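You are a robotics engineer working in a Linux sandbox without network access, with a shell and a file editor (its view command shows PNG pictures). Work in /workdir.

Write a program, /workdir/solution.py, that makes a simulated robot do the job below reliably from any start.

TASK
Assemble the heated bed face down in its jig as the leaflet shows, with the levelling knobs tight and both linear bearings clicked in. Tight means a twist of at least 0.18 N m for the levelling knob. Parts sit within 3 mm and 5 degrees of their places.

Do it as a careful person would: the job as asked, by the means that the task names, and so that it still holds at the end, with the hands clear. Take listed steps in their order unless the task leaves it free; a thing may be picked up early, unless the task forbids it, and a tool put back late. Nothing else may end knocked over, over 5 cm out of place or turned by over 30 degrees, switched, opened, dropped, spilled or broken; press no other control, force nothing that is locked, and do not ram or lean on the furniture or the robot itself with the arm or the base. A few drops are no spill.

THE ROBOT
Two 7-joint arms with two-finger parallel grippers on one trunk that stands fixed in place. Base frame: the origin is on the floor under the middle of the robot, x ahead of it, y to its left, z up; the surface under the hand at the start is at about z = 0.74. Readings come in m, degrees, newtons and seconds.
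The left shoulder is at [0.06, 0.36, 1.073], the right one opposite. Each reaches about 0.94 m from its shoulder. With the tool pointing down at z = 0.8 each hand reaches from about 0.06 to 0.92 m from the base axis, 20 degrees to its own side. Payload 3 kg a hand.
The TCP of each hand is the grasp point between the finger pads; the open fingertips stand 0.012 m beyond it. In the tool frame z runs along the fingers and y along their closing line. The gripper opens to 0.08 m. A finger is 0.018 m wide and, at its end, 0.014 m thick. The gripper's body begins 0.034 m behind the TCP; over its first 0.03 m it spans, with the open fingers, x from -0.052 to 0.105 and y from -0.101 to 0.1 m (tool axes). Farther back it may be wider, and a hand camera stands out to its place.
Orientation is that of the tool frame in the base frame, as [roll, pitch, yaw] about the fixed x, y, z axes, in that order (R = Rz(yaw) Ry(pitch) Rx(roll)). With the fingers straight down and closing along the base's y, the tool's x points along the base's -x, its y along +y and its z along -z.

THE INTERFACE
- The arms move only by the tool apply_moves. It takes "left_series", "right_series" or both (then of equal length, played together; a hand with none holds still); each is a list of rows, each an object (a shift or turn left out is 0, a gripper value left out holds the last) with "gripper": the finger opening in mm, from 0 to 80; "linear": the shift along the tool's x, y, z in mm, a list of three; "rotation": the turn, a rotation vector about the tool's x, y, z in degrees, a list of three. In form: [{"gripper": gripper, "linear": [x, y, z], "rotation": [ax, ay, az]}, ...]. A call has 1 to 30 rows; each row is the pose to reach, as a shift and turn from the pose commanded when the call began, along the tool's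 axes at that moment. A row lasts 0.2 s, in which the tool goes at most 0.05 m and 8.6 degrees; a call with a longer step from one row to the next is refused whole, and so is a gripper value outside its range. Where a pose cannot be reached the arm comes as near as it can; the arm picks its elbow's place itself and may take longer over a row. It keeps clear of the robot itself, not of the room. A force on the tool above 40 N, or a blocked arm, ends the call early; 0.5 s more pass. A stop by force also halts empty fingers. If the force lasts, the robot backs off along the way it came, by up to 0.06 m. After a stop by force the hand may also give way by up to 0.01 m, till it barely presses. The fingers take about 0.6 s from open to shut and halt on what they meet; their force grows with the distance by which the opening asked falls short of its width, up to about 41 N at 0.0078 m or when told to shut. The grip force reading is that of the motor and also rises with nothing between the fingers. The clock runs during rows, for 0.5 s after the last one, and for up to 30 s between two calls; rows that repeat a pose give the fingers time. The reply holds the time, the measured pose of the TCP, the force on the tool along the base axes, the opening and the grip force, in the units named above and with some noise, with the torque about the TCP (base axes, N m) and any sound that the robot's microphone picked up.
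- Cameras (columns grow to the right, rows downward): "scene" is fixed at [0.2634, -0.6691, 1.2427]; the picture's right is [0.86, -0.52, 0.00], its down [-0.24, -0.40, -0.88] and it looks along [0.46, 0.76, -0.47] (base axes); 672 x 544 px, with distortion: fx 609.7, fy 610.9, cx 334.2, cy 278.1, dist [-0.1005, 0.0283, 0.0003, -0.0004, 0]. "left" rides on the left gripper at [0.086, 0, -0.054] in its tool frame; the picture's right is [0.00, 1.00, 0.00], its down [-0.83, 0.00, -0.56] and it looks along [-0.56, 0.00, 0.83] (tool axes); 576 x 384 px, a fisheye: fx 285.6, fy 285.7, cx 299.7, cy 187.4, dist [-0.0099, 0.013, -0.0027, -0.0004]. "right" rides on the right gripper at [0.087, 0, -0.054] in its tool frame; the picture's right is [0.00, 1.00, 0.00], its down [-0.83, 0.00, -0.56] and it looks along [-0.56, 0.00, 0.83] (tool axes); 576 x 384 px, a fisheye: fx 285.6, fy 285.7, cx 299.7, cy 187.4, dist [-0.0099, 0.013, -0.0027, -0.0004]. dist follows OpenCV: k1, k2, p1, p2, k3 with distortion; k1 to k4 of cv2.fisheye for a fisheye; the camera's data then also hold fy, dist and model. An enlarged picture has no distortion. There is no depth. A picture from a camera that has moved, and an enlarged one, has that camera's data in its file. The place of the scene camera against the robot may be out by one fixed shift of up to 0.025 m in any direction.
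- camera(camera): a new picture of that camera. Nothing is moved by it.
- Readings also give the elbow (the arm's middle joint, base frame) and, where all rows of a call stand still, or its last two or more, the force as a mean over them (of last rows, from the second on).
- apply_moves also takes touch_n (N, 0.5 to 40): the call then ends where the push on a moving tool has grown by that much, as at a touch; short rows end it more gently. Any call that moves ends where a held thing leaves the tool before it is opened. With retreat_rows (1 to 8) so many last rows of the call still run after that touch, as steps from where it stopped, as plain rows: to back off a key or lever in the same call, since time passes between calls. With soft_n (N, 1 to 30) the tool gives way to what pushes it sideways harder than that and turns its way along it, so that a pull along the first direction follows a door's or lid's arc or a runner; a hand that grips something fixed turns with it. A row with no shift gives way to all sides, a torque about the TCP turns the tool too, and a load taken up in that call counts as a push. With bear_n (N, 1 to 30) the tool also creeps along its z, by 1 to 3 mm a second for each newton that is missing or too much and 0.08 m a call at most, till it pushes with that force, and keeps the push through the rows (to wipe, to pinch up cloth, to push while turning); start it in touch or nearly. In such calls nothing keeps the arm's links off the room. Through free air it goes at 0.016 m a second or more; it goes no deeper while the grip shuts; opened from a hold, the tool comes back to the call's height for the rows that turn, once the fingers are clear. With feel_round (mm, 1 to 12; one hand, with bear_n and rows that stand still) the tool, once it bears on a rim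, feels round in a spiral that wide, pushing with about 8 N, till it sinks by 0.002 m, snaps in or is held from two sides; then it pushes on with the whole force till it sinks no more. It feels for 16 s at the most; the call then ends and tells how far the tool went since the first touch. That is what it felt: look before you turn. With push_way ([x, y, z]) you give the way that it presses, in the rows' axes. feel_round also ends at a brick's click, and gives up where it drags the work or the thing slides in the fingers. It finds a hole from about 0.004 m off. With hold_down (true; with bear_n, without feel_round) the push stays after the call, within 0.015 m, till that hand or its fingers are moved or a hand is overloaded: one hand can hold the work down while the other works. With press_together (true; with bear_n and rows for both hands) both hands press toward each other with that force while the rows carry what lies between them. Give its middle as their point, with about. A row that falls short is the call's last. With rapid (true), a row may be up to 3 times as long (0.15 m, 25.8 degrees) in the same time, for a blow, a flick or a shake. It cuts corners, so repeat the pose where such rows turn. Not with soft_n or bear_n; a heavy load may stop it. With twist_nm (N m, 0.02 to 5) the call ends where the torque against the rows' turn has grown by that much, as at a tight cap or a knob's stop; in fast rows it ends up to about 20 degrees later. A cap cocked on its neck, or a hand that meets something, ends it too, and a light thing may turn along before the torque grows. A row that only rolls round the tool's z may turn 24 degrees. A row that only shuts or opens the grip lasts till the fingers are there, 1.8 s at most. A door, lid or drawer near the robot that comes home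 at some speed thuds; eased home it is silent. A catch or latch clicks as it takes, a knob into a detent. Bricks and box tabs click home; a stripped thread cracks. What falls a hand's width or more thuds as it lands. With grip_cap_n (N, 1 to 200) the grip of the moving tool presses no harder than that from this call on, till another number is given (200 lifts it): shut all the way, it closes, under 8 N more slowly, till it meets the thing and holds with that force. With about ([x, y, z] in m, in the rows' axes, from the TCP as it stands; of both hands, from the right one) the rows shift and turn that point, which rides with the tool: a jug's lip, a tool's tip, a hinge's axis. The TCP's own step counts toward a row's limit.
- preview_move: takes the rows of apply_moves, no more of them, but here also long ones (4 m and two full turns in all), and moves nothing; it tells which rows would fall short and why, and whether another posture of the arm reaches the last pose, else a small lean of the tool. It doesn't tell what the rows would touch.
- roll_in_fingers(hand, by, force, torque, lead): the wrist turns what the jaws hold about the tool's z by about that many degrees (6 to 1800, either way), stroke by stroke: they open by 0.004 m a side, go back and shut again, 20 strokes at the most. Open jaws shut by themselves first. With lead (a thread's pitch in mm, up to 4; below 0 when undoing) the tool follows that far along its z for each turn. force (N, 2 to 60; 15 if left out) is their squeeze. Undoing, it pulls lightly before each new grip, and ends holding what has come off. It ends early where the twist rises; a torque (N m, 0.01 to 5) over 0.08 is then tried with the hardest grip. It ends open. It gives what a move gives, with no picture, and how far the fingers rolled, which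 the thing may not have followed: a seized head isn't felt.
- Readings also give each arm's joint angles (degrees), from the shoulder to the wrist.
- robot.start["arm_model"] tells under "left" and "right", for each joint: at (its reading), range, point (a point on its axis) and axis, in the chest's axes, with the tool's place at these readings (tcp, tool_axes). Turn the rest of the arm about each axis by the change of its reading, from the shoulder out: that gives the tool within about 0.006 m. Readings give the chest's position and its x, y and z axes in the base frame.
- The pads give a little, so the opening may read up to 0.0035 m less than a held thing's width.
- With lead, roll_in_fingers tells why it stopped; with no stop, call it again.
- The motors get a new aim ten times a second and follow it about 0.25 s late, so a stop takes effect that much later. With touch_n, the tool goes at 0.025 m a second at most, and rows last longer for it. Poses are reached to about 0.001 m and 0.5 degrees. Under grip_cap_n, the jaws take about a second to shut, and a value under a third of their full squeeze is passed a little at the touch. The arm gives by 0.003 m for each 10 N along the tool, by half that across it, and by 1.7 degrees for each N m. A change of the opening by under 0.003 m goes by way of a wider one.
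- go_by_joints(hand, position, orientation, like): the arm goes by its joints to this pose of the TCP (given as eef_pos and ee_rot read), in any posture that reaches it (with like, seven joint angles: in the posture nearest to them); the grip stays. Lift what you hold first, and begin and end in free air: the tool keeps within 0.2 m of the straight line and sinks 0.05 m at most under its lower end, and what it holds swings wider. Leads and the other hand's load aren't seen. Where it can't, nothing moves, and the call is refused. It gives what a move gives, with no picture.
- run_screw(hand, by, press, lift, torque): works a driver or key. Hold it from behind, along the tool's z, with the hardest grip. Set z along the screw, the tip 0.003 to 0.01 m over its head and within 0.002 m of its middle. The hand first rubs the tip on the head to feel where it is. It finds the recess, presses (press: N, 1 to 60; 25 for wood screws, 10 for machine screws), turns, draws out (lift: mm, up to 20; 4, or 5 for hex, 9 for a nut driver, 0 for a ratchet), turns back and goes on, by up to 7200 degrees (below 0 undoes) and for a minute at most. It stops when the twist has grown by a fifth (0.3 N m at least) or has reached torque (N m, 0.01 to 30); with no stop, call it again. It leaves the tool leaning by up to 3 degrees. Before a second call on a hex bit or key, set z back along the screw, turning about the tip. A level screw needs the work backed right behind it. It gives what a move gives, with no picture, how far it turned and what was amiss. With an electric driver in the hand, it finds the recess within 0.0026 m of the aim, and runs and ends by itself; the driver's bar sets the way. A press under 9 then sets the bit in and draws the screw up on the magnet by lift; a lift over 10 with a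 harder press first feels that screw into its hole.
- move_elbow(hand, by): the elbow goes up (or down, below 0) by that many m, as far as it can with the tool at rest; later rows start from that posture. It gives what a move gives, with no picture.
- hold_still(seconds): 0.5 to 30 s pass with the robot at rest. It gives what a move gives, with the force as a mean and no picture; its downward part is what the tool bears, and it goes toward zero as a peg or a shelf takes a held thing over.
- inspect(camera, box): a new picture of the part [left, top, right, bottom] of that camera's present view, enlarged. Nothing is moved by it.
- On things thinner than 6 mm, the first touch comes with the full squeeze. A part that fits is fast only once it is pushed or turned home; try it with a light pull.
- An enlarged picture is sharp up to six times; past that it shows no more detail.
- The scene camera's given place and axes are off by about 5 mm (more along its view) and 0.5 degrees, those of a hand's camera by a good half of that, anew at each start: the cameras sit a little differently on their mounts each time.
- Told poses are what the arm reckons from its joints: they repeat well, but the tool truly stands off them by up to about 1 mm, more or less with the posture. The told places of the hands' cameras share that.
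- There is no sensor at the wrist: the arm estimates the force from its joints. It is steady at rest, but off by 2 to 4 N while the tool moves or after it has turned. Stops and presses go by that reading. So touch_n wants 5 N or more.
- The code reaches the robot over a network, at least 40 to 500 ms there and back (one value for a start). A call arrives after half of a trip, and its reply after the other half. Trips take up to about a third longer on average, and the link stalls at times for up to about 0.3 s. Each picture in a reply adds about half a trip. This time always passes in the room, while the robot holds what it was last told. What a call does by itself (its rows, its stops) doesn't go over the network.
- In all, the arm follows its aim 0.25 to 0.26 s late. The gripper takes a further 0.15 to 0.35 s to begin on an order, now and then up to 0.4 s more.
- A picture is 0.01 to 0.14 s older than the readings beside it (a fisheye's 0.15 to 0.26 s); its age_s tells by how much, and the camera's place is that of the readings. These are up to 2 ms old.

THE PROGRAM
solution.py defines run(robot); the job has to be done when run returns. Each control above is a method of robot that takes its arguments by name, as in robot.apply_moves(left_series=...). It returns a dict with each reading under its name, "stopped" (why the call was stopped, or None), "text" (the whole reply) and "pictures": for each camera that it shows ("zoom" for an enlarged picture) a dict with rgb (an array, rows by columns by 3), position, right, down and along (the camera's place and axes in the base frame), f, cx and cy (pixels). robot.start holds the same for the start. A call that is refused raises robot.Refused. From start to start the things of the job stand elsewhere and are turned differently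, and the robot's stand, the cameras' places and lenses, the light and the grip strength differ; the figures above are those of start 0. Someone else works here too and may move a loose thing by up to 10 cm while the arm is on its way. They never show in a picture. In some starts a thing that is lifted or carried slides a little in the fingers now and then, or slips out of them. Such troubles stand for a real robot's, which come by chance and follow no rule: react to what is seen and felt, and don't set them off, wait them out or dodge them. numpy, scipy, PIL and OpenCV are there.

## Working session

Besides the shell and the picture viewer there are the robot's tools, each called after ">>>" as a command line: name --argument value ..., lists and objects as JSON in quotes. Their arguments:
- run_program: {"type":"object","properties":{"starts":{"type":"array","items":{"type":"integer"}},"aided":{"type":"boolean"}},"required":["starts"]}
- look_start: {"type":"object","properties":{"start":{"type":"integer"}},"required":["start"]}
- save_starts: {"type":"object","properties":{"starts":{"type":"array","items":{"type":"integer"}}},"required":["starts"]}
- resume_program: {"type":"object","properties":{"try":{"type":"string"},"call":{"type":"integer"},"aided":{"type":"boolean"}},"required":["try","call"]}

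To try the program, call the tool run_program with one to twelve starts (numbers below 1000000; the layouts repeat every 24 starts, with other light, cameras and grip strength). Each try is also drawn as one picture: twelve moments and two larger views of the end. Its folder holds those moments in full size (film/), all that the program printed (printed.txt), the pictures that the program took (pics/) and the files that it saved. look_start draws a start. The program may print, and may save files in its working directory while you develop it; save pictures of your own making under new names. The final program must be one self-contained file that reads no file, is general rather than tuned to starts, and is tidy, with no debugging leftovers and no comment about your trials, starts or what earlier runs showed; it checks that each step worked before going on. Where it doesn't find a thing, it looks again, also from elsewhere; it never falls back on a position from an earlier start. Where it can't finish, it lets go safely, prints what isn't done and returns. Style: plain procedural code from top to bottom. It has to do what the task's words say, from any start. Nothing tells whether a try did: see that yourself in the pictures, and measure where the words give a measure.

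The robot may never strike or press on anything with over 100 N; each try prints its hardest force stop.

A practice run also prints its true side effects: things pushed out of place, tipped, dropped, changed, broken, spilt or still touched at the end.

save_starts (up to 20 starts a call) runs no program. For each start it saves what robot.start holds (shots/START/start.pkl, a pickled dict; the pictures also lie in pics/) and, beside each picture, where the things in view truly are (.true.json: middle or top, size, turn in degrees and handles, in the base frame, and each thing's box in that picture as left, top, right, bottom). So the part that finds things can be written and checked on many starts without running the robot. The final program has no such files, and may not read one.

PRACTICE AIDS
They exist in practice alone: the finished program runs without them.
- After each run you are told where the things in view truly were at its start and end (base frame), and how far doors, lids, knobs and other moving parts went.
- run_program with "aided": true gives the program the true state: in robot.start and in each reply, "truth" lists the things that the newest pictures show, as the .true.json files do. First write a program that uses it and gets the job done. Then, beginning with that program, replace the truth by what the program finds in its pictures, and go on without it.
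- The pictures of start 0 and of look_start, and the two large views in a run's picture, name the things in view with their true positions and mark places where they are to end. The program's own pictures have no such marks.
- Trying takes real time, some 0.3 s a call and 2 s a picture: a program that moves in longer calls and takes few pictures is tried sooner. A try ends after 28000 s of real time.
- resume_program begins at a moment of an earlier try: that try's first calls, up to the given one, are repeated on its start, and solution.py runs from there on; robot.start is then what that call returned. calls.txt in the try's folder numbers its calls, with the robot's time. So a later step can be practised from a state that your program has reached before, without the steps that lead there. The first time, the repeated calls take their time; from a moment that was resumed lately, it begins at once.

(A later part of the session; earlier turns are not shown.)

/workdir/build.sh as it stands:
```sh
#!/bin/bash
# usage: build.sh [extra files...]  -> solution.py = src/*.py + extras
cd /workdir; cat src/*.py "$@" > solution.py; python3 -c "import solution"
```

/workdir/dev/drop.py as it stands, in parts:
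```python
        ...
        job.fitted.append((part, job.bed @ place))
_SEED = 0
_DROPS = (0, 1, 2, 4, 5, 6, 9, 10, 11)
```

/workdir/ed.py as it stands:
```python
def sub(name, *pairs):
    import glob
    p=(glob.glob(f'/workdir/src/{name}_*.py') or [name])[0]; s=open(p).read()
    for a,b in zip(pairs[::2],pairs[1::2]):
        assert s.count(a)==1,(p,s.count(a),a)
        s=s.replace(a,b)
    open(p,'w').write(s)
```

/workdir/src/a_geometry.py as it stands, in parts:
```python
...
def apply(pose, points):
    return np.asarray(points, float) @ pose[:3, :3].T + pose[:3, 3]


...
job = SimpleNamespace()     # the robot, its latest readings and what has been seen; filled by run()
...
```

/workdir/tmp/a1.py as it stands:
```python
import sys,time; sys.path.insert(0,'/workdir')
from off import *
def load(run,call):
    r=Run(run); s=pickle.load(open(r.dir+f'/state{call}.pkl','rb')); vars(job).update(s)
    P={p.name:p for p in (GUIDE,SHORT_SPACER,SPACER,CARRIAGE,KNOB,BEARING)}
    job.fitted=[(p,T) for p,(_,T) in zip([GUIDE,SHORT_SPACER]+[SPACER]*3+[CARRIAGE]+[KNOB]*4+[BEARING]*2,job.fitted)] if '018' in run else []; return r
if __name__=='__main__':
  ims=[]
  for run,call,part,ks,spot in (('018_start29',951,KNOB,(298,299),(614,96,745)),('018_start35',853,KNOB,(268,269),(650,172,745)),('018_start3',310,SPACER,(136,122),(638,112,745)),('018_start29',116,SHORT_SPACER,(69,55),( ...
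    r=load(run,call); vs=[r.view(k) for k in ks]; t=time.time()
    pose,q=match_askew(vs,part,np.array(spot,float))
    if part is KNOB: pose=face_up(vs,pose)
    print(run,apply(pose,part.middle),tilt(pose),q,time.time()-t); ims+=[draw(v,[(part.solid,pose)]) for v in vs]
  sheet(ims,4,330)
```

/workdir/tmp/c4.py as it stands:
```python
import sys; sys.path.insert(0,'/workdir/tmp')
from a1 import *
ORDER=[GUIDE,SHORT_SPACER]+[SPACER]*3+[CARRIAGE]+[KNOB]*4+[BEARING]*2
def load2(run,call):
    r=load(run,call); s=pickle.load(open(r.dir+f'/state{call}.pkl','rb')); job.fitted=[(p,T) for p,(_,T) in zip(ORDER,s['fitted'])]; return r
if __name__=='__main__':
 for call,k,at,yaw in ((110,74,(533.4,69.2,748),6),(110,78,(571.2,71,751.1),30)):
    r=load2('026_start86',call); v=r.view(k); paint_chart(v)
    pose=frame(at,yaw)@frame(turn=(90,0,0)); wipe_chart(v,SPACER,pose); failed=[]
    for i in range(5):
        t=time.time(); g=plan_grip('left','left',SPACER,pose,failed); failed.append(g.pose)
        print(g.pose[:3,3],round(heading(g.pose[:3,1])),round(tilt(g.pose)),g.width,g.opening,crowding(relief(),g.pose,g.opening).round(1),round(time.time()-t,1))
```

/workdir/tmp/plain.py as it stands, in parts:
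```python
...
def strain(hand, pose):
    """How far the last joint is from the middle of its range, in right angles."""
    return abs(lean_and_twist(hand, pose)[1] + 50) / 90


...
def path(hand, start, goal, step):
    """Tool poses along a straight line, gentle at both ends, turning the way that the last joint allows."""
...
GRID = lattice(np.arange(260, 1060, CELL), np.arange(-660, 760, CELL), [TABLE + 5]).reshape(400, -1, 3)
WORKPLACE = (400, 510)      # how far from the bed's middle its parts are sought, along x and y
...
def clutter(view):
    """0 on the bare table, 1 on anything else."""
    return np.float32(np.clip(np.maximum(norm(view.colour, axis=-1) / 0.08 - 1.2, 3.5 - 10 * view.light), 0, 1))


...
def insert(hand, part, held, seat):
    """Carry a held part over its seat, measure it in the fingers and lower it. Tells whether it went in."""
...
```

```bash
cd /workdir && cat > tmp/e.py <<'E'
from ed import sub
sub('f',
"""    image = clutter(job.chart) * np.where(abs(GRID[..., 1] - job.bed[1, 3]) < 520, 42, 75)
""","""    off_bed = abs(apply(inv(job.bed), GRID))[..., :2]
    jig = (off_bed.max(2) < 110) & (off_bed.min(2) > 58)
    image = clutter(job.chart) * np.select([jig, off_bed[..., 1] < WORKPLACE[1]], [7, 42], 75)
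""",
"+ strain(hand, grip) ** 2 / 2 + max(0, stretch","+ lift / 2 + strain(hand, grip) ** 2 / 2 + max(0, stretch")
E
python3 -c "
import sys; sys.path.insert(0,'/workdir'); exec(open('tmp/e.py').read())" && ./build.sh && python3 tmp/c4.py; for s in 026_start85 026_start88 026_start90 026_start94 025_start73 025_start82 025_start83; do echo "== $s"; grep -B7 -E '> pick.*False' runs/$s/trace.txt | cut -c1-170; done; grep -B8 -A25 'pop' runs/026_start85/trace.txt | grep -v sight_bed| cut -c1-200
```

```text
[533.74  65.93 756.45] 6 148 16 26 3.1 1.5
[535.09  53.09 756.22] 6 132 16 26 2.7 1.7
[534.34  60.25 755.  ] 96 180 18 28 0.0 1.7
[533.94  64.04 755.42] 6 165 16 26 4.9 1.8
[534.34  60.25 755.  ] -84 180 18 28 0.0 2.0
[572.85  68.15 759.55] 30 148 16 26 7.7 1.5
[573.79  66.51 758.52] 30 165 16 26 7.3 1.6
[580.21  65.81 759.32] 120 132 18 28 0.4 1.8
[579.3   56.97 759.32] 30 132 16 26 8.0 1.9
[575.7   63.21 758.1 ] -60 180 18 28 4.8 2.0
== 026_start85
#118 170 r fly<cross<travel [774.5  -1.5 816.5] F=[ 2 -1  2] Tz=-0.19 g=79.9/0 q=6,13 
  fit42 pic54 refine<measure_loose at=[776.5  -0.6 739.6] d=[ 0.4  0.4  0.1  0.   0.  -0. ] q=1.00
#120 172 r pick<take<bring [774.6  -1.4 816.7] F=[ 1 -1  2] Tz=-0.24 g=26.0/0 q=6,13 
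#121 173 r fly<pick<take [775.3  -1.2 780. ] F=[2 0 2] Tz=-0.34 g=26.0/0 q=6,13 
#122 176 r creep<pick<take [775.1  -1.2 758.2] F=[-2  0  0] Tz=0.03 g=26.0/0 q=5,13 
#123 177 r pick<take<bring [775.1  -1.2 758.2] F=[-2  0  0] Tz=-0.11 g=15.3/24 q=5,13 
#124 178 r fly<pick<take [775.6  -1.6 812.2] F=[0 0 0] Tz=-0.16 g=15.3/24 q=6,13 
  > pick(right, spacer, pose=[774.5  -1.6 758. ]y-160t165 held=[ 3.   0.  18.3]y-180t165 opening=26 ready=False) -> True
--
#165 248 r fly<cross<travel [729.8 -77.1 815.4] F=[-1 -2  1] Tz=0.06 g=79.5/0 q=22,-51 
  fit57 pic69 refine<measure_loose at=[730.9 -77.3 739.7] d=[ 0.1 -0.   0.1 -0.   0.  -0. ] q=1.00
#167 250 r pick<take<bring [729.8 -77.  815.5] F=[-1 -1  0] Tz=-0.02 g=25.9/0 q=22,-51 
#168 251 r fly<pick<take [730.3 -76.5 779.6] F=[ 0 -2  0] Tz=0.08 g=25.9/0 q=20,-50 
#169 254 r creep<pick<take [730.5 -76.7 757.7] F=[0 1 0] Tz=-0.14 g=25.9/0 q=20,-50 
#170 255 r pick<take<bring [730.5 -76.7 757.7] F=[0 1 0] Tz=-0.19 g=15.4/24 q=20,-50 
#171 257 r fly<pick<take [730.3 -76.9 812.4] F=[-1  0 -1] Tz=-0.19 g=15.4/24 q=21,-51 
  > pick(right, spacer, pose=[730.8 -77.3 757.5]y-95t180 held=[-0.  0. 18.]y180t180 opening=26 ready=False) -> True
--
  fit127 pic114 refine<measure_loose at=[ 711.3 -214.9  740. ] d=[ 0.5 -0.3  0.  -0.  -0.  10.3] q=0.98
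  fit128 pic114 refine<measure_loose at=[ 711.3 -214.9  740. ] d=[ 0.5 -0.3  0.  -0.  -0.  -9.6] q=0.98
#396 722 r pick<take<bring [ 711.2 -215.2  812. ] F=[0 1 0] Tz=0.2 g=49.7/0 q=16,-38 
#397 724 r fly<pick<take [ 711.5 -215.2  775.6] F=[ 0  1 -1] Tz=0.17 g=49.7/0 q=15,-38 
#398 726 r creep<pick<take [ 711.1 -215.   753.3] F=[ 0 -1  0] Tz=-0.04 g=49.7/0 q=14,-38 
#399 728 r pick<take<bring [ 711.1 -215.1  753.4] F=[ 0 -1  0] Tz=0.0 g=38.9/24 q=14,-38 
#400 730 r fly<pick<take [ 710.6 -214.8  812. ] F=[-1  0  0] Tz=-0.04 g=38.9/25 q=16,-39 
  > pick(right, knob, pose=[ 710.8 -214.6  753.9]y-119t180 held=[ 0.  0. 14.]y180t180 opening=49.50 ready=False) -> True
--
  fit158 pic129 refine<measure_loose at=[ 809.8 -192.8  739.9] d=[ 0.6  0.1 -0.  -0.   0.  10.6] q=0.99
  fit159 pic129 refine<measure_loose at=[ 809.8 -192.8  739.9] d=[ 0.6  0.2 -0.   0.   0.  -9.3] q=0.99
#492 934 r pick<take<bring [ 809.1 -192.1  811.8] F=[0 0 0] Tz=0.04 g=49.8/0 q=12,-44 
#493 936 r fly<pick<take [ 809.2 -192.4  775.5] F=[1 0 0] Tz=0.06 g=49.8/0 q=12,-45 
#494 938 r creep<pick<take [ 809.7 -192.3  754.2] F=[0 0 0] Tz=-0.06 g=49.8/0 q=12,-45 
#495 940 r pick<take<bring [ 809.7 -192.3  754.2] F=[ 0  0 -1] Tz=-0.06 g=39.1/24 q=12,-45 
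#496 942 r fly<pick<take [ 809.4 -193.1  812.7] F=[ 0  0 -1] Tz=-0.37 g=39.1/24 q=12,-45 
  > pick(right, knob, pose=[ 809.2 -192.9  753.9]y-117t180 held=[ 0.  0. 14.]y180t180 opening=49.50 ready=False) -> True
== 026_start88
#43 56 r fly<cross<travel [ 675.1 -188.9  814.2] F=[-3  3  2] Tz=0.06 g=80.0/0 q=17,-51 
  fit7 pic27 refine<measure_loose at=[ 649.1 -168.6  739.9] d=[-0.1  0.   0.  -0.   0.   0.5] q=0.88
#45 58 r pick<take<bring [ 675.1 -188.9  814.3] F=[-4  2  4] Tz=-0.01 g=24.2/0 q=17,-51 
#46 59 r fly<pick<take [ 675.4 -189.1  779. ] F=[-3  2  3] Tz=0.15 g=24.2/0 q=16,-50 
#47 61 r creep<pick<take [ 674.8 -189.1  756.7] F=[-1 -1 -1] Tz=-0.15 g=24.2/0 q=15,-50 
#48 62 r pick<take<bring [ 674.8 -189.   756.9] F=[-1 -1  1] Tz=-0.16 g=13.3/40 q=15,-50 
#49 64 r fly<pick<take [ 675.1 -188.8  811.9] F=[ 0  0 -1] Tz=-0.2 g=13.3/41 q=17,-51 
  > pick(right, cable guide, pose=[ 675.2 -189.   756.6]y-103t180 held=[-14.2  30.   16.8]y90t180 opening=23.50 ready=False) -> True
--
#155 218 l pick<take<bring [576.5 199.7 815.8] F=[-1 -1  0] Tz=-0.08 g=25.7/0 q=12,-45 
#156 220 l fly<pick<take [576.  199.6 779.4] F=[-2 -1 -2] Tz=-0.03 g=25.7/0 q=10,-44 
#157 222 l creep<pick<take [576.4 199.9 757.3] F=[1 0 3] Tz=0.01 g=25.7/0 q=9,-43 
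#158 223 l pick<take<bring [576.4 200.  757.3] F=[1 0 3] Tz=0.05 g=0.0/32 q=9,-43 
#159 225 l let_go<pick<take [576.4 200.  757.3] F=[1 0 2] Tz=0.03 g=26.1/0 q=9,-43 
#160 226 l fly<let_go<pick [576.4 200.6 812.2] F=[1 1 1] Tz=-0.1 g=26.1/0 q=12,-45 
#161 228 l let_go<pick<take [576.4 200.5 812.1] F=[1 0 2] Tz=-0.06 g=80.0/0 q=12,-45 
  > pick(left, spacer, pose=[576.3 200.3 757.3]y110t180 held=[-0.  0. 18.]y180t180 opening=26 ready=True) -> False
--
  fit159 pic137 refine<measure_loose at=[ 800.3 -166.2  739.9] d=[-0.  -0.1  0.   0.  -0.   9.8] q=1.00
  fit160 pic137 refine<measure_loose at=[ 800.3 -166.2  739.9] d=[ -0.   -0.1   0.    0.   -0.  -10.1] q=0.99
#522 974 r pick<take<bring [ 800.7 -165.8  812.4] F=[ 1 -1  1] Tz=-0.15 g=49.9/0 q=19,-53 
#523 975 r fly<pick<take [ 800.6 -166.1  776.5] F=[ 1 -2  0] Tz=-0.01 g=49.9/0 q=18,-53 
#524 978 r creep<pick<take [ 800.5 -165.8  754.7] F=[0 1 1] Tz=0.04 g=49.9/0 q=18,-53 
#525 980 r pick<take<bring [ 800.4 -166.1  753.8] F=[1 2 0] Tz=-0.13 g=38.6/41 q=18,-54 
#526 981 r fly<pick<take [ 800.2 -165.8  812.2] F=[ 1  3 -1] Tz=-0.16 g=38.6/41 q=19,-54 
  > pick(right, knob, pose=[ 800.4 -166.1  753.9]y-103t180 held=[-0. -0. 14.]y-180t180 opening=49.50 ready=False) -> True
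--
  > plan_grip(right, left, bearing, [767.  -15.  747.4]y-14t0, ()) -> pose=[767.  -15.  754.4]y-104t180 held=[0. 0. 7.]y-90t180 opening=54.50 ready=False
#631 1212 r fly<cross<travel [766.8 -14.5 812.4] F=[-1  0 -1] Tz=-0.01 g=79.6/0 q=18,-43 
#633 1214 r pick<take<bring [766.8 -14.5 812.5] F=[-1  0 -1] Tz=-0.04 g=54.6/0 q=18,-43 
#634 1215 r fly<pick<take [767.8 -12.5 776. ] F=[-1  1 -2] Tz=0.16 g=54.6/0 q=17,-44 
#635 1218 r creep<pick<take [768.1 -11.7 754.7] F=[ 0 -1  0] Tz=0.2 g=54.6/0 q=17,-44 
#636 1219 r pick<take<bring [768.1 -11.7 754.8] F=[ 0 -1  0] Tz=0.16 g=44.1/41 q=17,-44 
#637 1221 r fly<pick<take [768.5 -11.  812.3] F=[ 0  0 -1] Tz=-0.09 g=44.1/40 q=18,-43 
  > pick(right, bearing, pose=[767.  -15.  754.4]y-104t180 held=[0. 0. 7.]y-90t180 opening=54.50 ready=False) -> True
--
  > plan_grip(right, left, bearing, [836.8  -3.6 747.5]y75t0, ()) -> pose=[833.2  -2.6 755.9]y165t148 held=[ 1.3 -0.   9.1]y-90t148 opening=54.50 ready=False
#685 1294 r fly<cross<travel [833.3  -2.9 813.9] F=[ 3  0 -1] Tz=0.12 g=80.0/0 q=-14,59 
#687 1296 r pick<take<bring [833.3  -3.  814. ] F=[ 3  0 -1] Tz=0.05 g=53.8/0 q=-14,59 
#688 1297 r fly<pick<take [834.3  -3.1 777.4] F=[ 4  0 -2] Tz=-0.04 g=53.8/0 q=-15,60 
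#689 1299 r creep<pick<take [834.3  -3.  756.3] F=[-1  0  0] Tz=-0.02 g=53.8/0 q=-15,60 
#690 1301 r pick<take<bring [834.3  -2.9 756.4] F=[-1  0  0] Tz=0.01 g=44.1/41 q=-15,60 
#691 1303 r fly<pick<take [834.4  -3.1 812.2] F=[-1  0 -1] Tz=-0.1 g=44.1/40 q=-15,59 
  > pick(right, bearing, pose=[833.2  -2.6 755.9]y165t148 held=[ 1.3 -0.   9.1]y-90t148 opening=54.50 ready=False) -> True
== 026_start90
  > match(.., cable guide, [460. -72. 745.]) -> (0.57, [467.5 -54.2 740. ]y80t0)
  fit6 pic26 refine<measure_loose at=[467.3 -54.4 739.9] d=[ 0.3 -0.4 -0.1 -0.   0.   1.5] q=0.84
  fit7 pic26 refine<measure_loose at=[467.5 -54.6 739.5] d=[ 0.2 -0.2 -0.4  0.1 -0.3  0.1] q=0.84
  > plan_grip(left, left, cable guide, [467.3 -54.4 739.9]y81t0, ()) -> pose=[449.6 -82.1 756.6]y-9t174 held=[ 15.1 -30.   15.3]y-90t174 opening=23.50 ready=True
#42 61 l fly<cross<travel [449.2 -82.2 814.9] F=[-2 -1  2] Tz=-0.05 g=79.9/0 q=41,-120 
  fit8 pic27 refine<measure_loose at=[467.3 -54.4 739.9] d=[ 0.  0.  0.  0. -0.  0.] q=0.00
  fit9 pic27 refine<measure_loose at=[467.3 -54.4 739.9] d=[ 0.  0.  0.  0. -0.  0.] q=0.00
  > pick(left, cable guide, pose=[449.6 -82.1 756.6]y-9t174 held=[ 15.1 -30.   15.3]y-90t174 opening=23.50 ready=True) -> False
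--
#77 127 r fly<cross<travel [ 665.9 -179.9  812.1] F=[-2  1  1] Tz=-0.1 g=79.9/0 q=18,-32 
  fit24 pic40 refine<measure_loose at=[ 666.3 -179.   738.9] d=[ 0.2  0.9 -0.4 -0.  -0.   0. ] q=1.00
#79 129 r pick<take<bring [ 665.8 -179.8  812. ] F=[-2  1  1] Tz=-0.12 g=25.9/0 q=18,-32 
#80 130 r fly<pick<take [ 665.8 -178.9  776. ] F=[-1  1  0] Tz=-0.15 g=25.9/0 q=16,-31 
#81 133 r creep<pick<take [ 666.1 -179.   753.9] F=[0 0 0] Tz=0.12 g=25.9/0 q=15,-31 
#82 134 r pick<take<bring [ 666.1 -179.1  753.8] F=[0 0 0] Tz=0.11 g=15.1/43 q=15,-31 
#83 136 r fly<pick<take [ 665.9 -179.   812.3] F=[ 0  0 -2] Tz=0.06 g=15.1/43 q=17,-32 
  > pick(right, short spacer, pose=[ 666.1 -179.9  754.3]y-120t180 held=[-0. -0. 15.]y180t180 opening=26 ready=False) -> True
--
#124 210 r fly<cross<travel [ 442.6 -191.2  814.6] F=[-1 -1 -1] Tz=0.08 g=79.9/0 q=24,-34 
  fit38 pic55 refine<measure_loose at=[ 441.7 -190.5  739.5] d=[-0.4  0.6 -0.1 -0.  -0.   0. ] q=1.00
#126 212 r pick<take<bring [ 442.6 -191.3  814.6] F=[-1 -1 -2] Tz=0.09 g=25.9/0 q=24,-34 
#127 213 r fly<pick<take [ 441.6 -190.4  779. ] F=[ 0  0 -1] Tz=0.02 g=25.9/0 q=16,-27 
#128 216 r creep<pick<take [ 441.4 -190.5  756.8] F=[1 0 0] Tz=0.12 g=25.9/0 q=12,-24 
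#129 217 r pick<take<bring [ 441.3 -190.5  756.9] F=[0 1 0] Tz=0.11 g=14.8/43 q=12,-24 
#130 219 r fly<pick<take [ 441.2 -190.3  812. ] F=[ 0  0 -2] Tz=-0.04 g=14.8/43 q=24,-33 
  > pick(right, spacer, pose=[ 442.1 -191.1  757.6]y-110t180 held=[ 0. -0. 18.]y180t180 opening=26 ready=False) -> True
--
#196 329 r fly<cross<travel [ 655.1 -239.4  814.8] F=[-1  0  1] Tz=0.28 g=79.9/0 q=16,-33 
  fit65 pic79 refine<measure_loose at=[ 654.2 -238.9  739.2] d=[-0.6  0.2 -0.2 -0.  -0.   0. ] q=1.00
#198 331 r pick<take<bring [ 655.1 -239.4  814.9] F=[0 0 1] Tz=0.28 g=25.6/0 q=16,-33 
#199 332 r fly<pick<take [ 653.6 -238.7  779. ] F=[0 0 0] Tz=0.27 g=25.6/0 q=14,-32 
#200 335 r creep<pick<take [ 654.4 -239.3  757.7] F=[ 0 -1  2] Tz=-0.06 g=25.6/0 q=13,-31 
#201 336 r pick<take<bring [ 654.3 -239.4  757. ] F=[0 0 1] Tz=-0.08 g=15.1/43 q=13,-31 
#202 338 r fly<pick<take [ 654.1 -238.8  811.8] F=[0 0 0] Tz=-0.09 g=15.1/43 q=16,-33 
  > pick(right, spacer, pose=[ 654.8 -239.2  757.4]y-125t180 held=[-0. -0. 18.]y-180t180 opening=26 ready=False) -> True
--
  fit157 pic133 refine<measure_loose at=[ 818.7 -170.   739.9] d=[-0.2  0.6 -0.   0.  -0.   9.8] q=1.00
  fit158 pic133 refine<measure_loose at=[ 818.7 -170.   739.9] d=[ -0.2   0.6  -0.    0.   -0.  -10. ] q=0.99
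#753 1461 r pick<take<bring [ 819.4 -170.2  812.8] F=[-2  0  0] Tz=0.08 g=49.7/0 q=13,-35 
#754 1462 r fly<pick<take [ 818.7 -169.8  777.1] F=[ 0 -1 -1] Tz=0.06 g=49.7/0 q=12,-35 
#755 1465 r creep<pick<take [ 818.5 -169.5  754.2] F=[-1  0  2] Tz=0.15 g=49.7/0 q=12,-35 
#756 1467 r pick<take<bring [ 818.6 -169.5  754.3] F=[-1  0  1] Tz=0.14 g=38.9/42 q=12,-35 
#757 1468 r fly<pick<take [ 819.  -169.2  811.9] F=[-2  1  0] Tz=-0.04 g=38.9/43 q=13,-34 
  > pick(right, knob, pose=[ 818.9 -170.6  753.9]y-126t180 held=[ 0.  0. 14.]y-180t180 opening=49.50 ready=False) -> True
--
#923 1823 r fly<cross<travel [ 914.1 -184.5  813.5] F=[ 1  0 -1] Tz=0.02 g=79.9/0 q=18,-17 
  fit193 pic176 refine<measure_loose at=[ 922.6 -194.   747.7] d=[-0.7 -0.5  0.2 -0.   0.  -0.1] q=1.00
#925 1825 r pick<take<bring [ 914.1 -184.3  813.9] F=[ 1  0 -1] Tz=0.05 g=51.8/0 q=18,-17 
#926 1827 r fly<pick<take [ 913.  -183.3  778. ] F=[0 0 0] Tz=0.05 g=51.8/0 q=18,-18 
#927 1829 r creep<pick<take [ 913.3 -183.1  756.3] F=[1 0 1] Tz=0.06 g=51.8/0 q=18,-19 
#928 1831 r pick<take<bring [ 913.3 -183.2  756.4] F=[0 0 1] Tz=0.06 g=13.7/43 q=18,-19 
#929 1833 r fly<pick<take [ 912.8 -184.   812.4] F=[-1 -2 -1] Tz=-0.02 g=13.7/43 q=18,-17 
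  > pick(right, bearing, pose=[ 913.9 -183.6  755.9]y-153t148 held=[1.3 0.  9.1]y180t148 opening=52.50 ready=False) -> True
== 026_start94
#39 50 l fly<cross<travel [491.8  72.4 850.4] F=[ 0  0 -2] Tz=-0.06 g=79.9/0 q=16,7 
  > match(.., cable guide, [492.  72. 745.]) -> (0.59, [491.4  92.2 740. ]y110t0)
  fit6 pic26 refine<measure_loose at=[492.  92. 740.] d=[-0.2 -0.3  0.  -0.  -0.  -2.6] q=0.89
  > plan_grip(left, left, cable guide, [492.  92. 740.]y107t0, ()) -> pose=[488.   59.4 756.8]y17t174 held=[ 15.1 -30.   15.3]y-90t174 opening=23.50 ready=True
#42 56 l fly<cross<travel [487.5  59.7 814.1] F=[ 2 -1 -4] Tz=0.39 g=79.9/0 q=39,-111 
  fit7 pic27 refine<measure_loose at=[492.  92. 740.] d=[ 0. -0.  0.  0.  0. -0.] q=0.00
  fit8 pic27 refine<measure_loose at=[492.  92. 740.] d=[ 0. -0.  0.  0.  0. -0.] q=0.00
  > pick(left, cable guide, pose=[488.   59.4 756.8]y17t174 held=[ 15.1 -30.   15.3]y-90t174 opening=23.50 ready=True) -> False
--
#76 115 r fly<cross<travel [ 733.8 -209.4  812.7] F=[0 0 0] Tz=0.03 g=79.9/0 q=14,-49 
  fit22 pic40 refine<measure_loose at=[ 733.3 -208.8  739.1] d=[ 0.3  0.2 -0.2 -0.  -0.  -0. ] q=1.00
#78 117 r pick<take<bring [ 733.4 -209.1  812.8] F=[ 0  0 -1] Tz=0.0 g=26.3/0 q=14,-49 
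#79 119 r fly<pick<take [ 732.9 -208.6  775.9] F=[-1  0  0] Tz=0.08 g=26.3/0 q=13,-49 
#80 121 r creep<pick<take [ 733.2 -208.6  754.5] F=[0 1 0] Tz=-0.06 g=26.3/0 q=12,-48 
#81 122 r pick<take<bring [ 733.3 -208.6  754.6] F=[0 1 0] Tz=-0.07 g=15.2/37 q=12,-48 
#82 124 r fly<pick<take [ 732.8 -209.2  812. ] F=[ 1  0 -1] Tz=0.16 g=15.2/37 q=14,-49 
  > pick(right, short spacer, pose=[ 733.  -208.9  754.3]y-110t180 held=[-0. -0. 15.]y-180t180 opening=26 ready=False) -> True
--
#175 270 r fly<cross<travel [739.2 -94.6 815.8] F=[0 0 0] Tz=0.05 g=79.9/0 q=13,-31 
  fit60 pic73 refine<measure_loose at=[738.6 -93.9 739.5] d=[0.1 0.1 0.1 0.  0.  0. ] q=1.00
#177 272 r pick<take<bring [739.2 -94.5 816. ] F=[0 0 0] Tz=0.03 g=25.5/0 q=13,-31 
#178 274 r fly<pick<take [738.8 -93.8 780.1] F=[0 0 0] Tz=-0.07 g=25.5/0 q=13,-31 
#179 276 r creep<pick<take [739.  -93.8 757.7] F=[0 0 1] Tz=0.06 g=25.5/0 q=12,-31 
#180 277 r pick<take<bring [739.1 -93.8 757.8] F=[ 0 -1  0] Tz=0.01 g=15.2/37 q=12,-31 
#181 279 r fly<pick<take [738.8 -94.  812.5] F=[ 1  1 -2] Tz=-0.12 g=15.2/37 q=13,-31 
  > pick(right, spacer, pose=[738.4 -94.  757.5]y-120t180 held=[-0. -0. 18.]y-180t180 opening=26 ready=False) -> True
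--
  fit152 pic127 refine<measure_loose at=[ 741.2 -285.3  740. ] d=[ 0.2  0.4 -0.1 -0.  -0.   9.4] q=0.98
  fit153 pic127 refine<measure_loose at=[ 741.2 -285.3  740. ] d=[  0.2   0.4  -0.    0.   -0.  -10.3] q=0.97
#480 905 r pick<take<bring [ 741.8 -285.8  812.3] F=[-1  1  1] Tz=-0.13 g=50.0/0 q=8,-36 
#481 907 r fly<pick<take [ 741.3 -285.5  776.3] F=[-1  1  0] Tz=-0.25 g=50.0/0 q=7,-35 
#482 909 r creep<pick<take [ 741.2 -285.4  753.9] F=[0 0 2] Tz=0.13 g=50.0/0 q=7,-35 
#483 911 r pick<take<bring [ 741.2 -285.4  753.9] F=[0 0 2] Tz=0.11 g=38.9/38 q=7,-35 
#484 913 r fly<pick<take [ 741.  -285.3  811.6] F=[ 1 -1  0] Tz=0.25 g=38.9/37 q=8,-35 
< truncated lines 181-195 >
... r fly<pick<take [783.9  -1.5 777.3] F=[-1  0  0] Tz=-0.11 g=25.5/0 q=1,29 
#94 153 r creep<pick<take [784.4  -1.3 755.5] F=[2 0 1] Tz=0.14 g=25.5/0 q=1,29 
#95 155 r pick<take<bring [784.4  -1.3 755.5] F=[2 0 0] Tz=0.12 g=15.3/27 q=1,29 
#96 157 r fly<pick<take [784.5  -1.4 812.1] F=[1 1 1] Tz=-0.03 g=15.3/26 q=1,28 
  > pick(right, short spacer, pose=[783.4   0.1 754.8]y-175t165 held=[ 2.2 -0.  15.4]y-180t165 opening=26 ready=False) -> True
--
#137 229 r fly<cross<travel [ 758.9 -198.1  815.9] F=[-2  0 -1] Tz=-0.11 g=79.9/0 q=14,-40 
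  fit36 pic57 refine<measure_loose at=[ 758.9 -198.3  739.9] d=[-0.1  0.4  0.2 -0.   0.   0. ] q=1.00
#139 231 r pick<take<bring [ 758.9 -199.4  816. ] F=[-2  0 -1] Tz=-0.02 g=26.5/0 q=14,-40 
#140 232 r fly<pick<take [ 758.7 -198.8  780.4] F=[ 0 -1 -1] Tz=-0.03 g=26.5/0 q=13,-39 
#141 235 r creep<pick<take [ 758.9 -197.7  757.7] F=[-1 -1  0] Tz=-0.02 g=26.5/0 q=13,-39 
#142 236 r pick<take<bring [ 758.9 -197.8  757.9] F=[ 0 -1  0] Tz=-0.03 g=15.3/27 q=13,-39 
#143 238 r fly<pick<take [ 758.8 -198.1  812. ] F=[ 0  0 -2] Tz=-0.04 g=15.3/27 q=14,-40 
  > pick(right, spacer, pose=[ 759.  -198.6  757.7]y-120t180 held=[ 0.  0. 18.]y-180t180 opening=26 ready=False) -> True
--
#155 263 l fly<cross<travel [ 419.1 -180.4  836.3] F=[-2 -1  0] Tz=-0.08 g=79.9/0 q=32,18 
  > match(.., spacer, [ 422. -180.  745.]) -> (0.72, [ 419.6 -180.8  739.7]y10t0)
  fit38 pic62 refine<measure_loose at=[ 419.9 -180.9  739.3] d=[ 0.3 -0.1 -0.3 -0.  -0.  -0. ] q=1.00
  > plan_grip(left, left, spacer, [ 419.9 -180.9  739.3]y10t0, ()) -> pose=[ 419.9 -180.9  757.3]y70t180 held=[ 0.  0. 18.]y-180t180 opening=26 ready=True
#158 268 l fly<cross<travel [ 420.  -180.9  815.7] F=[0 1 1] Tz=0.06 g=79.9/0 q=40,-30 
  fit39 pic63 refine<measure_loose at=[ 419.9 -180.9  739.3] d=[ 0.  0.  0.  0.  0. -0.] q=0.00
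  fit40 pic63 refine<measure_loose at=[ 419.9 -180.9  739.3] d=[ 0.  0.  0.  0.  0. -0.] q=0.00
  > pick(left, spacer, pose=[ 419.9 -180.9  757.3]y70t180 held=[ 0.  0. 18.]y-180t180 opening=26 ready=True) -> False
--
#193 326 r fly<cross<travel [ 716.4 -355.   815.8] F=[ 1 -1  0] Tz=-0.1 g=79.9/0 q=16,-69 
  fit54 pic76 refine<measure_loose at=[ 715.3 -355.2  740. ] d=[-0.5  0.3  0.3 -0.   0.  -0. ] q=1.00
#195 328 r pick<take<bring [ 716.4 -354.9  815.8] F=[ 1 -1  0] Tz=-0.08 g=26.2/0 q=16,-69 
#196 330 r fly<pick<take [ 715.5 -355.4  780.3] F=[-1 -2  0] Tz=-0.03 g=26.2/0 q=15,-69 
#197 332 r creep<pick<take [ 715.6 -355.3  757.7] F=[1 1 1] Tz=-0.13 g=26.2/0 q=14,-69 
#198 334 r pick<take<bring [ 715.4 -355.3  757.8] F=[0 1 1] Tz=-0.13 g=15.3/27 q=14,-69 
#199 336 r fly<pick<take [ 715.2 -355.3  812.2] F=[1 0 1] Tz=0.01 g=15.3/27 q=16,-70 
  > pick(right, spacer, pose=[ 715.8 -355.4  757.7]y-100t180 held=[-0. -0. 18.]y180t180 opening=26 ready=False) -> True
--
#240 409 r fly<cross<travel [ 850.6 -312.7  816.1] F=[0 1 1] Tz=0.09 g=79.9/0 q=22,-74 
  fit69 pic91 refine<measure_loose at=[ 850.7 -310.3  740.2] d=[-0.8 -0.1  0.3  0.   0.  -0. ] q=1.00
#242 411 r pick<take<bring [ 850.7 -312.6  816. ] F=[0 1 1] Tz=0.09 g=26.2/0 q=22,-74 
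#243 412 r fly<pick<take [ 849.9 -312.7  780.6] F=[-1  1  2] Tz=-0.04 g=26.2/0 q=22,-75 
#244 415 r creep<pick<take [ 850.6 -311.7  758.1] F=[2 0 1] Tz=-0.01 g=26.2/0 q=21,-75 
#245 416 r pick<take<bring [ 850.7 -311.7  758.5] F=[2 0 0] Tz=-0.01 g=15.3/27 q=21,-76 
#246 418 r fly<pick<take [ 850.7 -312.   811.4] F=[ 1  0 -2] Tz=0.07 g=15.3/27 q=22,-74 
  > pick(right, spacer, pose=[ 851.1 -312.   758.2]y-105t165 held=[ 3.   0.  18.3]y-180t165 opening=26 ready=False) -> True
--
  fit161 pic145 refine<measure_loose at=[ 584.2 -252.5  740.2] d=[-0.3 -0.2  0.1  0.   0.  10.1] q=0.98
  fit162 pic145 refine<measure_loose at=[ 584.2 -252.5  740.2] d=[-0.3 -0.2  0.1  0.   0.  -9.8] q=0.98
#556 1102 r pick<take<bring [ 585.  -252.   811.9] F=[ 0  0 -1] Tz=-0.01 g=50.0/0 q=13,-17 
#557 1104 r fly<pick<take [ 584.3 -253.   776.1] F=[ 1  1 -1] Tz=0.03 g=50.0/0 q=11,-16 
#558 1106 r creep<pick<take [ 584.2 -252.5  753.8] F=[0 0 0] Tz=-0.2 g=50.0/0 q=10,-16 
#559 1108 r pick<take<bring [ 584.2 -252.6  753.8] F=[ 0 -1  0] Tz=-0.15 g=38.8/27 q=9,-15 
#560 1110 r fly<pick<take [ 583.9 -252.5  811.8] F=[ 0 -3  0] Tz=-0.14 g=38.8/27 q=13,-17 
  > pick(right, knob, pose=[ 584.5 -252.3  754.1]y-143t180 held=[ 0.  0. 14.]y180t180 opening=49.50 ready=False) -> True
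--
#686 1374 r fly<cross<travel [ 671.  -178.   811.2] F=[-1 -2 -1] Tz=-0.06 g=79.9/0 q=12,-5 
  fit196 pic175 refine<measure_loose at=[ 669.6 -178.7  747.6] d=[ 0.3  0.1  0.1 -0.   0.  -0.1] q=1.00
#688 1376 r pick<take<bring [ 671.  -178.3  811.4] F=[ 0 -2 -1] Tz=-0.09 g=24.1/0 q=12,-5 
#689 1377 r fly<pick<take [ 669.8 -178.6  775.2] F=[-1  0  0] Tz=-0.06 g=24.1/0 q=11,-4 
#690 1380 r creep<pick<take [ 670.2 -178.9  753. ] F=[ 2 -1  0] Tz=0.06 g=24.1/0 q=10,-4 
#691 1381 r pick<take<bring [ 670.2 -178.9  752.9] F=[ 2 -1  0] Tz=-0.01 g=13.6/27 q=10,-4 
#692 1383 r fly<pick<take [ 669.5 -179.1  812.2] F=[ 1 -1 -2] Tz=-0.01 g=13.6/27 q=12,-5 
  > pick(right, bearing, pose=[ 670.2 -178.2  753.2]y-151t180 held=[0.  0.  5.7]y-180t180 opening=24.50 ready=False) -> True
== 025_start82
#43 60 r fly<cross<travel [ 694.8 -184.2  815.1] F=[ 2  1 -1] Tz=0.03 g=80.0/0 q=15,-41 
  fit7 pic27 refine<measure_loose at=[ 672.5 -158.6  740.1] d=[-0.3  0.2  0.3  0.   0.   0.3] q=0.93
#45 62 r pick<take<bring [ 694.8 -184.   815.2] F=[ 1  2 -1] Tz=0.03 g=23.1/0 q=15,-41 
#46 63 r fly<pick<take [ 694.8 -183.9  779. ] F=[ 1  1 -2] Tz=-0.05 g=23.1/0 q=14,-41 
#47 66 r creep<pick<take [ 695.3 -183.5  756.7] F=[ 0 -2  0] Tz=0.05 g=23.1/0 q=13,-41 
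#48 67 r pick<take<bring [ 695.4 -183.6  756.8] F=[2 0 1] Tz=0.04 g=13.4/20 q=13,-41 
#49 69 r fly<pick<take [ 694.7 -183.8  812. ] F=[ 2  2 -1] Tz=0.11 g=13.4/20 q=15,-42 
  > pick(right, cable guide, pose=[ 694.7 -183.7  756.7]y-113t180 held=[-14.2  30.   16.8]y90t180 opening=23.50 ready=False) -> True
--
#66 100 l pick<take<bring [441.9 -58.5 815.2] F=[ 4 -2  0] Tz=-0.07 g=23.7/0 q=33,-22 
#67 101 l fly<pick<take [440.5 -59.3 778.9] F=[ 5 -3  0] Tz=-0.05 g=23.7/0 q=29,-20 
#68 104 l creep<pick<take [441.1 -59.7 757.4] F=[-1  1  0] Tz=-0.04 g=23.7/0 q=27,-18 
#69 105 l pick<take<bring [441.2 -59.6 757.4] F=[ 0  0 -1] Tz=-0.02 g=0.0/16 q=27,-19 
#70 107 l let_go<pick<take [441.2 -59.6 757.4] F=[-1  0  0] Tz=-0.03 g=23.9/0 q=27,-19 
#71 109 l fly<let_go<pick [440.7 -59.7 812. ] F=[0 1 0] Tz=-0.18 g=23.9/0 q=34,-22 
#72 110 l let_go<pick<take [440.8 -59.4 812.7] F=[-1  1  1] Tz=0.05 g=80.0/0 q=34,-22 
  > pick(left, cable guide, pose=[441.2 -59.7 756.7]y91t174 held=[ 15.1 -30.   15.3]y-90t174 opening=23.50 ready=True) -> False
--
#154 237 r fly<cross<travel [814.5 -33.1 816.5] F=[-1  1  3] Tz=-0.02 g=79.8/0 q=15,-26 
  fit47 pic64 refine<measure_loose at=[815.  -31.9 740. ] d=[-0.7 -0.5  0.3  0.   0.  -0. ] q=1.00
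#156 239 r pick<take<bring [814.5 -33.2 816.4] F=[-1  1  3] Tz=-0.06 g=26.2/0 q=15,-26 
#157 241 r fly<pick<take [813.1 -32.9 780. ] F=[0 0 4] Tz=0.04 g=26.2/0 q=15,-26 
#158 243 r creep<pick<take [814.  -33.4 758.4] F=[ 1  1 -1] Tz=-0.09 g=26.2/0 q=14,-27 
#159 245 r pick<take<bring [814.1 -33.5 758.6] F=[ 2  0 -2] Tz=-0.08 g=15.1/20 q=15,-27 
#160 247 r fly<pick<take [814.5 -33.7 812.2] F=[ 0  0 -2] Tz=-0.16 g=15.1/20 q=15,-26 
  > pick(right, spacer, pose=[814.6 -32.9 758.1]y-130t165 held=[ 3.   0.  18.3]y-180t165 opening=26 ready=False) -> True
--
#201 319 r fly<cross<travel [ 830.  -209.1  815.6] F=[-1 -1 -1] Tz=0.13 g=80.0/0 q=15,-68 
  fit62 pic79 refine<measure_loose at=[ 828.7 -209.1  739.5] d=[-0.7  0.2  0.1  0.   0.  -0. ] q=1.00
#203 321 r pick<take<bring [ 829.9 -209.1  815.6] F=[-2 -1 -1] Tz=0.2 g=26.0/0 q=15,-68 
#204 323 r fly<pick<take [ 828.5 -208.7  779.7] F=[-2  0  0] Tz=0.17 g=26.0/0 q=15,-68 
#205 325 r creep<pick<take [ 829.1 -209.1  757.7] F=[-1 -2  0] Tz=0.05 g=26.0/0 q=14,-68 
#206 326 r pick<take<bring [ 829.1 -209.2  757.8] F=[-1 -2  0] Tz=0.08 g=15.1/20 q=14,-68 
#207 328 r fly<pick<take [ 828.4 -208.8  812.2] F=[-1 -1 -4] Tz=-0.03 g=15.1/20 q=15,-68 
  > pick(right, spacer, pose=[ 829.4 -209.2  757.5]y-95t180 held=[-0. -0. 18.]y180t180 opening=26 ready=False) -> True
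== 025_start83
#42 54 l fly<cross<travel [520.4 188.5 813.9] F=[ 1 -3  1] Tz=-0.16 g=80.0/0 q=12,-13 
  fit7 pic27 refine<measure_loose at=[550.7 202.1 739.7] d=[ 0.1 -0.3 -0.2  0.   0.   0.1] q=0.98
#44 56 l pick<take<bring [520.4 188.5 814. ] F=[ 1 -2  1] Tz=-0.18 g=24.1/0 q=12,-13 
#45 57 l fly<pick<take [520.9 189.1 777.8] F=[-1  0  1] Tz=-0.17 g=24.1/0 q=10,-11 
#46 59 l creep<pick<take [520.4 188.5 756.5] F=[1 1 0] Tz=0.01 g=24.1/0 q=8,-10 
#47 61 l pick<take<bring [520.4 188.5 756.5] F=[ 2 -1  0] Tz=-0.09 g=13.5/23 q=8,-9 
#48 62 l fly<pick<take [520.  188.  811.6] F=[ 2 -2 -1] Tz=-0.22 g=13.5/23 q=12,-12 
  > pick(left, cable guide, pose=[520.2 189.  756.7]y139t180 held=[-14.2  30.   16.8]y90t180 opening=23.50 ready=False) -> True
--
#90 134 r fly<cross<travel [828.1 -49.2 812.9] F=[0 1 1] Tz=0.12 g=80.0/0 q=6,-1 
  fit22 pic42 refine<measure_loose at=[830.6 -48.2 739.5] d=[ 0.5 -0.1  0.3 -0.   0.  -0. ] q=1.00
#92 136 r pick<take<bring [828.1 -49.1 812.9] F=[0 1 1] Tz=0.16 g=26.3/0 q=6,-1 
#93 137 r fly<pick<take [828.8 -49.1 777.1] F=[2 3 2] Tz=0.16 g=26.3/0 q=6,-1 
#94 140 r creep<pick<take [829.1 -49.1 754.6] F=[-1 -2  0] Tz=0.07 g=26.3/0 q=6,-1 
#95 141 r pick<take<bring [829.1 -49.1 754.8] F=[ 0 -1  0] Tz=0.03 g=15.2/23 q=6,-1 
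#96 143 r fly<pick<take [828.7 -48.8 811.8] F=[-1  0 -1] Tz=-0.07 g=15.2/22 q=6,-1 
  > pick(right, short spacer, pose=[828.5 -48.9 754.6]y-155t165 held=[ 2.2 -0.  15.4]y-180t165 opening=26 ready=False) -> True
--
#159 245 r fly<cross<travel [ 658.2 -173.5  835.6] F=[ 0 -2 -5] Tz=-0.45 g=80.0/0 q=4,3 
  > match(.., spacer, [ 658. -174.  745.]) -> (0.71, [ 658.8 -177.2  739.7]y10t0)
  fit47 pic65 refine<measure_loose at=[ 658.7 -177.4  739.7] d=[-0.1 -0.2 -0.  -0.   0.  -0. ] q=1.00
  > plan_grip(right, left, spacer, [ 658.7 -177.4  739.7]y10t0, ()) -> pose=[ 658.7 -177.4  757.7]y-110t180 held=[ 0. -0. 18.]y180t180 opening=26 ready=False
#162 250 r fly<cross<travel [ 658.7 -177.6  815.3] F=[ 0 -2 -2] Tz=-0.14 g=80.0/0 q=14,-45 
  fit48 pic66 refine<measure_loose at=[ 658.7 -177.4  739.7] d=[ 0. -0.  0.  0. -0. -0.] q=0.00
  fit49 pic66 refine<measure_loose at=[ 658.7 -177.4  739.7] d=[ 0. -0.  0.  0. -0. -0.] q=0.00
  > pick(right, spacer, pose=[ 658.7 -177.4  757.7]y-110t180 held=[ 0. -0. 18.]y180t180 opening=26 ready=False) -> False
--
#169 260 r fly<cross<travel [ 764.  -119.1  815.6] F=[ 0 -2 -2] Tz=-0.26 g=80.0/0 q=13,-45 
  fit51 pic70 refine<measure_loose at=[ 763.5 -119.6  739.9] d=[-0.1 -0.3  0.2 -0.  -0.   0. ] q=1.00
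#171 262 r pick<take<bring [ 764.  -119.1  815.7] F=[ 0 -2 -2] Tz=-0.17 g=26.1/0 q=13,-45 
#172 263 r fly<pick<take [ 763.2 -119.7  779.7] F=[-1 -1 -3] Tz=-0.12 g=26.1/0 q=12,-44 
#173 265 r creep<pick<take [ 763.5 -119.9  757.1] F=[ 0 -2 -1] Tz=0.06 g=26.1/0 q=12,-45 
#174 267 r pick<take<bring [ 763.4 -119.8  757.6] F=[2 0 0] Tz=-0.03 g=15.1/23 q=12,-45 
#175 268 r fly<pick<take [ 763.7 -120.   811.8] F=[1 0 0] Tz=-0.01 g=15.1/23 q=13,-45 
  > pick(right, spacer, pose=[ 763.6 -119.3  757.7]y-110t180 held=[ 0.  0. 18.]y-180t180 opening=26 ready=False) -> True
--
#216 339 r fly<cross<travel [ 726.1 -248.2  816.5] F=[ 1  0 -1] Tz=-0.05 g=79.6/0 q=4,-47 
  fit66 pic85 refine<measure_loose at=[ 726.2 -250.6  739.9] d=[ 0.3  0.2  0.2 -0.   0.   0. ] q=1.00
#218 341 r pick<take<bring [ 726.2 -248.1  816.5] F=[ 0  0 -1] Tz=0.01 g=26.0/0 q=4,-47 
#219 342 r fly<pick<take [ 726.2 -248.2  780. ] F=[0 1 0] Tz=0.12 g=26.0/0 q=4,-46 
#220 344 r creep<pick<take [ 726.9 -248.4  758.5] F=[ 2 -1 -1] Tz=-0.05 g=26.0/0 q=3,-46 
#221 346 r pick<take<bring [ 726.9 -248.4  758.6] F=[ 1 -1  0] Tz=-0.02 g=15.2/23 q=3,-46 
#222 347 r fly<pick<take [ 726.7 -248.3  811.8] F=[ 1 -2 -1] Tz=-0.14 g=15.2/24 q=4,-47 
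  > pick(right, spacer, pose=[ 726.4 -248.5  758.5]y-105t160 held=[-4.2  0.  18.5]y-180t160 opening=26 ready=False) -> True
#631 1206 l creep<click_in<insert [618.2 139.2 781.4] F=[ 0 -1  1] Tz=0.1 g=13.9/24 q=47,-35 !! stopped in row 7 (left hand): touch
#632 1207 l creep<click_in<insert [619.1 139.5 781.3] F=[0 2 0] Tz=-0.23 g=13.9/24 q=47,-35 !! stopped in row 4 (left hand): touch
#633 1210 l stir<click_in<insert [619.4 139.  781.1] F=[-2  0  9] Tz=-0.3 g=13.9/24 q=47,-35 
#634 1212 l creep<click_in<insert [619.5 139.  781. ] F=[-2  0 13] Tz=0.08 g=13.9/24 q=47,-35 
#635 1215 l stir<click_in<insert [619.4 139.8 780.9] F=[-1  3  9] Tz=0.17 g=13.9/24 q=47,-36 
#636 1217 l creep<click_in<insert [619.5 140.  778.1] F=[-3  4 18] Tz=0.08 g=13.7/24 q=46,-36 !! heard: snap
  > click_in(left, [618.6 139.8 779.9]y90t180) -> True
  > insert(left, bearing, [0.  0.  5.7]y180t180, [618.6 139.8 774.5]y-90t0) -> True
#637 1218 l let_go<bring<fit_part [619.2 139.8 777.1] F=[ 3  0 -1] Tz=-0.17 g=18.6/0 q=46,-36 !! heard: pop
#638 1220 l fly<let_go<bring [619.6 139.3 832.3] F=[1 0 0] Tz=-0.3 g=18.6/0 q=52,-38 
#639 1222 l let_go<bring<fit_part [619.7 139.3 832.2] F=[2 1 0] Tz=-0.28 g=79.9/0 q=52,-38 
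  > bring(left, bearing, [618.6 139.8 774.5]y-90t0) -> True
#640 1222 l fly<cross<travel [618.  139.8 834.8] F=[2 1 0] Tz=-0.14 g=79.9/0 q=52,-38 
  fit195 pic161 refine<measure_fitted at=[618.6 139.9 774.5] d=[-0.1  0.1  0.1  0.   0.1  0. ] q=0.80
  fit196 pic161 refine<measure_fitted at=[619.1 141.3 775.9] d=[-1.5  0.5 -3.6 -0.   1.9  1. ] q=0.68
  > measure_fitted(left, bearing, [618.6 139.8 774.5]y-90t0) -> [618.6 139.9 774.5]y-90t0
#642 1224 l fly<cross<travel [655.6 139.4 890.1] F=[3 0 0] Tz=-0.24 g=79.9/0 q=55,-43 
#647 1227 l mend<fit_part [655.6 139.6 890. ] F=[3 0 1] Tz=-0.17 g=22.7/0 q=55,-43 
#648 1229 l fly<mend<fit_part [618.8 140.  801.8] F=[2 0 1] Tz=-0.16 g=22.7/0 q=49,-36 
#649 1231 l creep<mend<fit_part [618.7 140.  780.4] F=[0 0 1] Tz=0.12 g=22.7/0 q=46,-36 
#650 1233 l mend<fit_part [618.8 140.2 780.7] F=[-2  2  1] Tz=0.18 g=14.0/24 q=46,-36 !! heard: snap
#651 1234 l creep<click_in<mend [618.9 140.2 780.7] F=[-1  2  7] Tz=0.0 g=14.0/24 q=46,-36 
  > click_in(left, [618.8 139.6 780.4]y90t180) -> True
#652 1236 l let_go<mend<fit_part [618.8 140.1 780.6] F=[ 1 -1 -1] Tz=0.0 g=18.1/0 q=46,-36 
#653 1237 l fly<let_go<mend [618.5 140.7 835.2] F=[3 0 1] Tz=0.12 g=18.1/0 q=52,-38 
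#654 1239 l let_go<mend<fit_part [618.5 140.6 835.1] F=[3 0 1] Tz=-0.05 g=79.9/0 q=52,-38 
  > mend(left, bearing, [618.6 139.9 774.5]y-90t0, [618.8 139.6 774.7]y-90t0) -> True
#655 1240 l fly<cross<travel [619.  139.7 835.1] F=[3 0 0] Tz=0.01 g=79.9/0 q=52,-38 
  fit199 pic166 refine<measure_fitted at=[619.  140.  774.6] d=[-0.4  0.2 -0.   0.  -0.2 -0.2] q=0.80
  fit200 pic166 refine<measure_fitted at=[619.2 142.2 775.8] d=[-2.6  0.5 -3.9  0.   4.3  0.3] q=0.66
  > measure_fitted(left, bearing, [618.8 139.6 774.7]y-90t0) -> [619.  140.  774.6]y-91t0
  > fit_part(bearing, [-37.    0.   34.5]y-90t0) -> None
#657 1242 l fly<cross<travel [656.1 139.4 890.6] F=[2 0 1] Tz=0.0 g=79.9/0 q=55,-44 
```

```bash
cd /workdir; sed -i 's/^_SEED = 0/_SEED = 1/; s/^_DROPS = .*/_DROPS = range(12)/' dev/drop.py && ./build.sh dev/hook.py dev/drop.py
```

```text
(no output)
```

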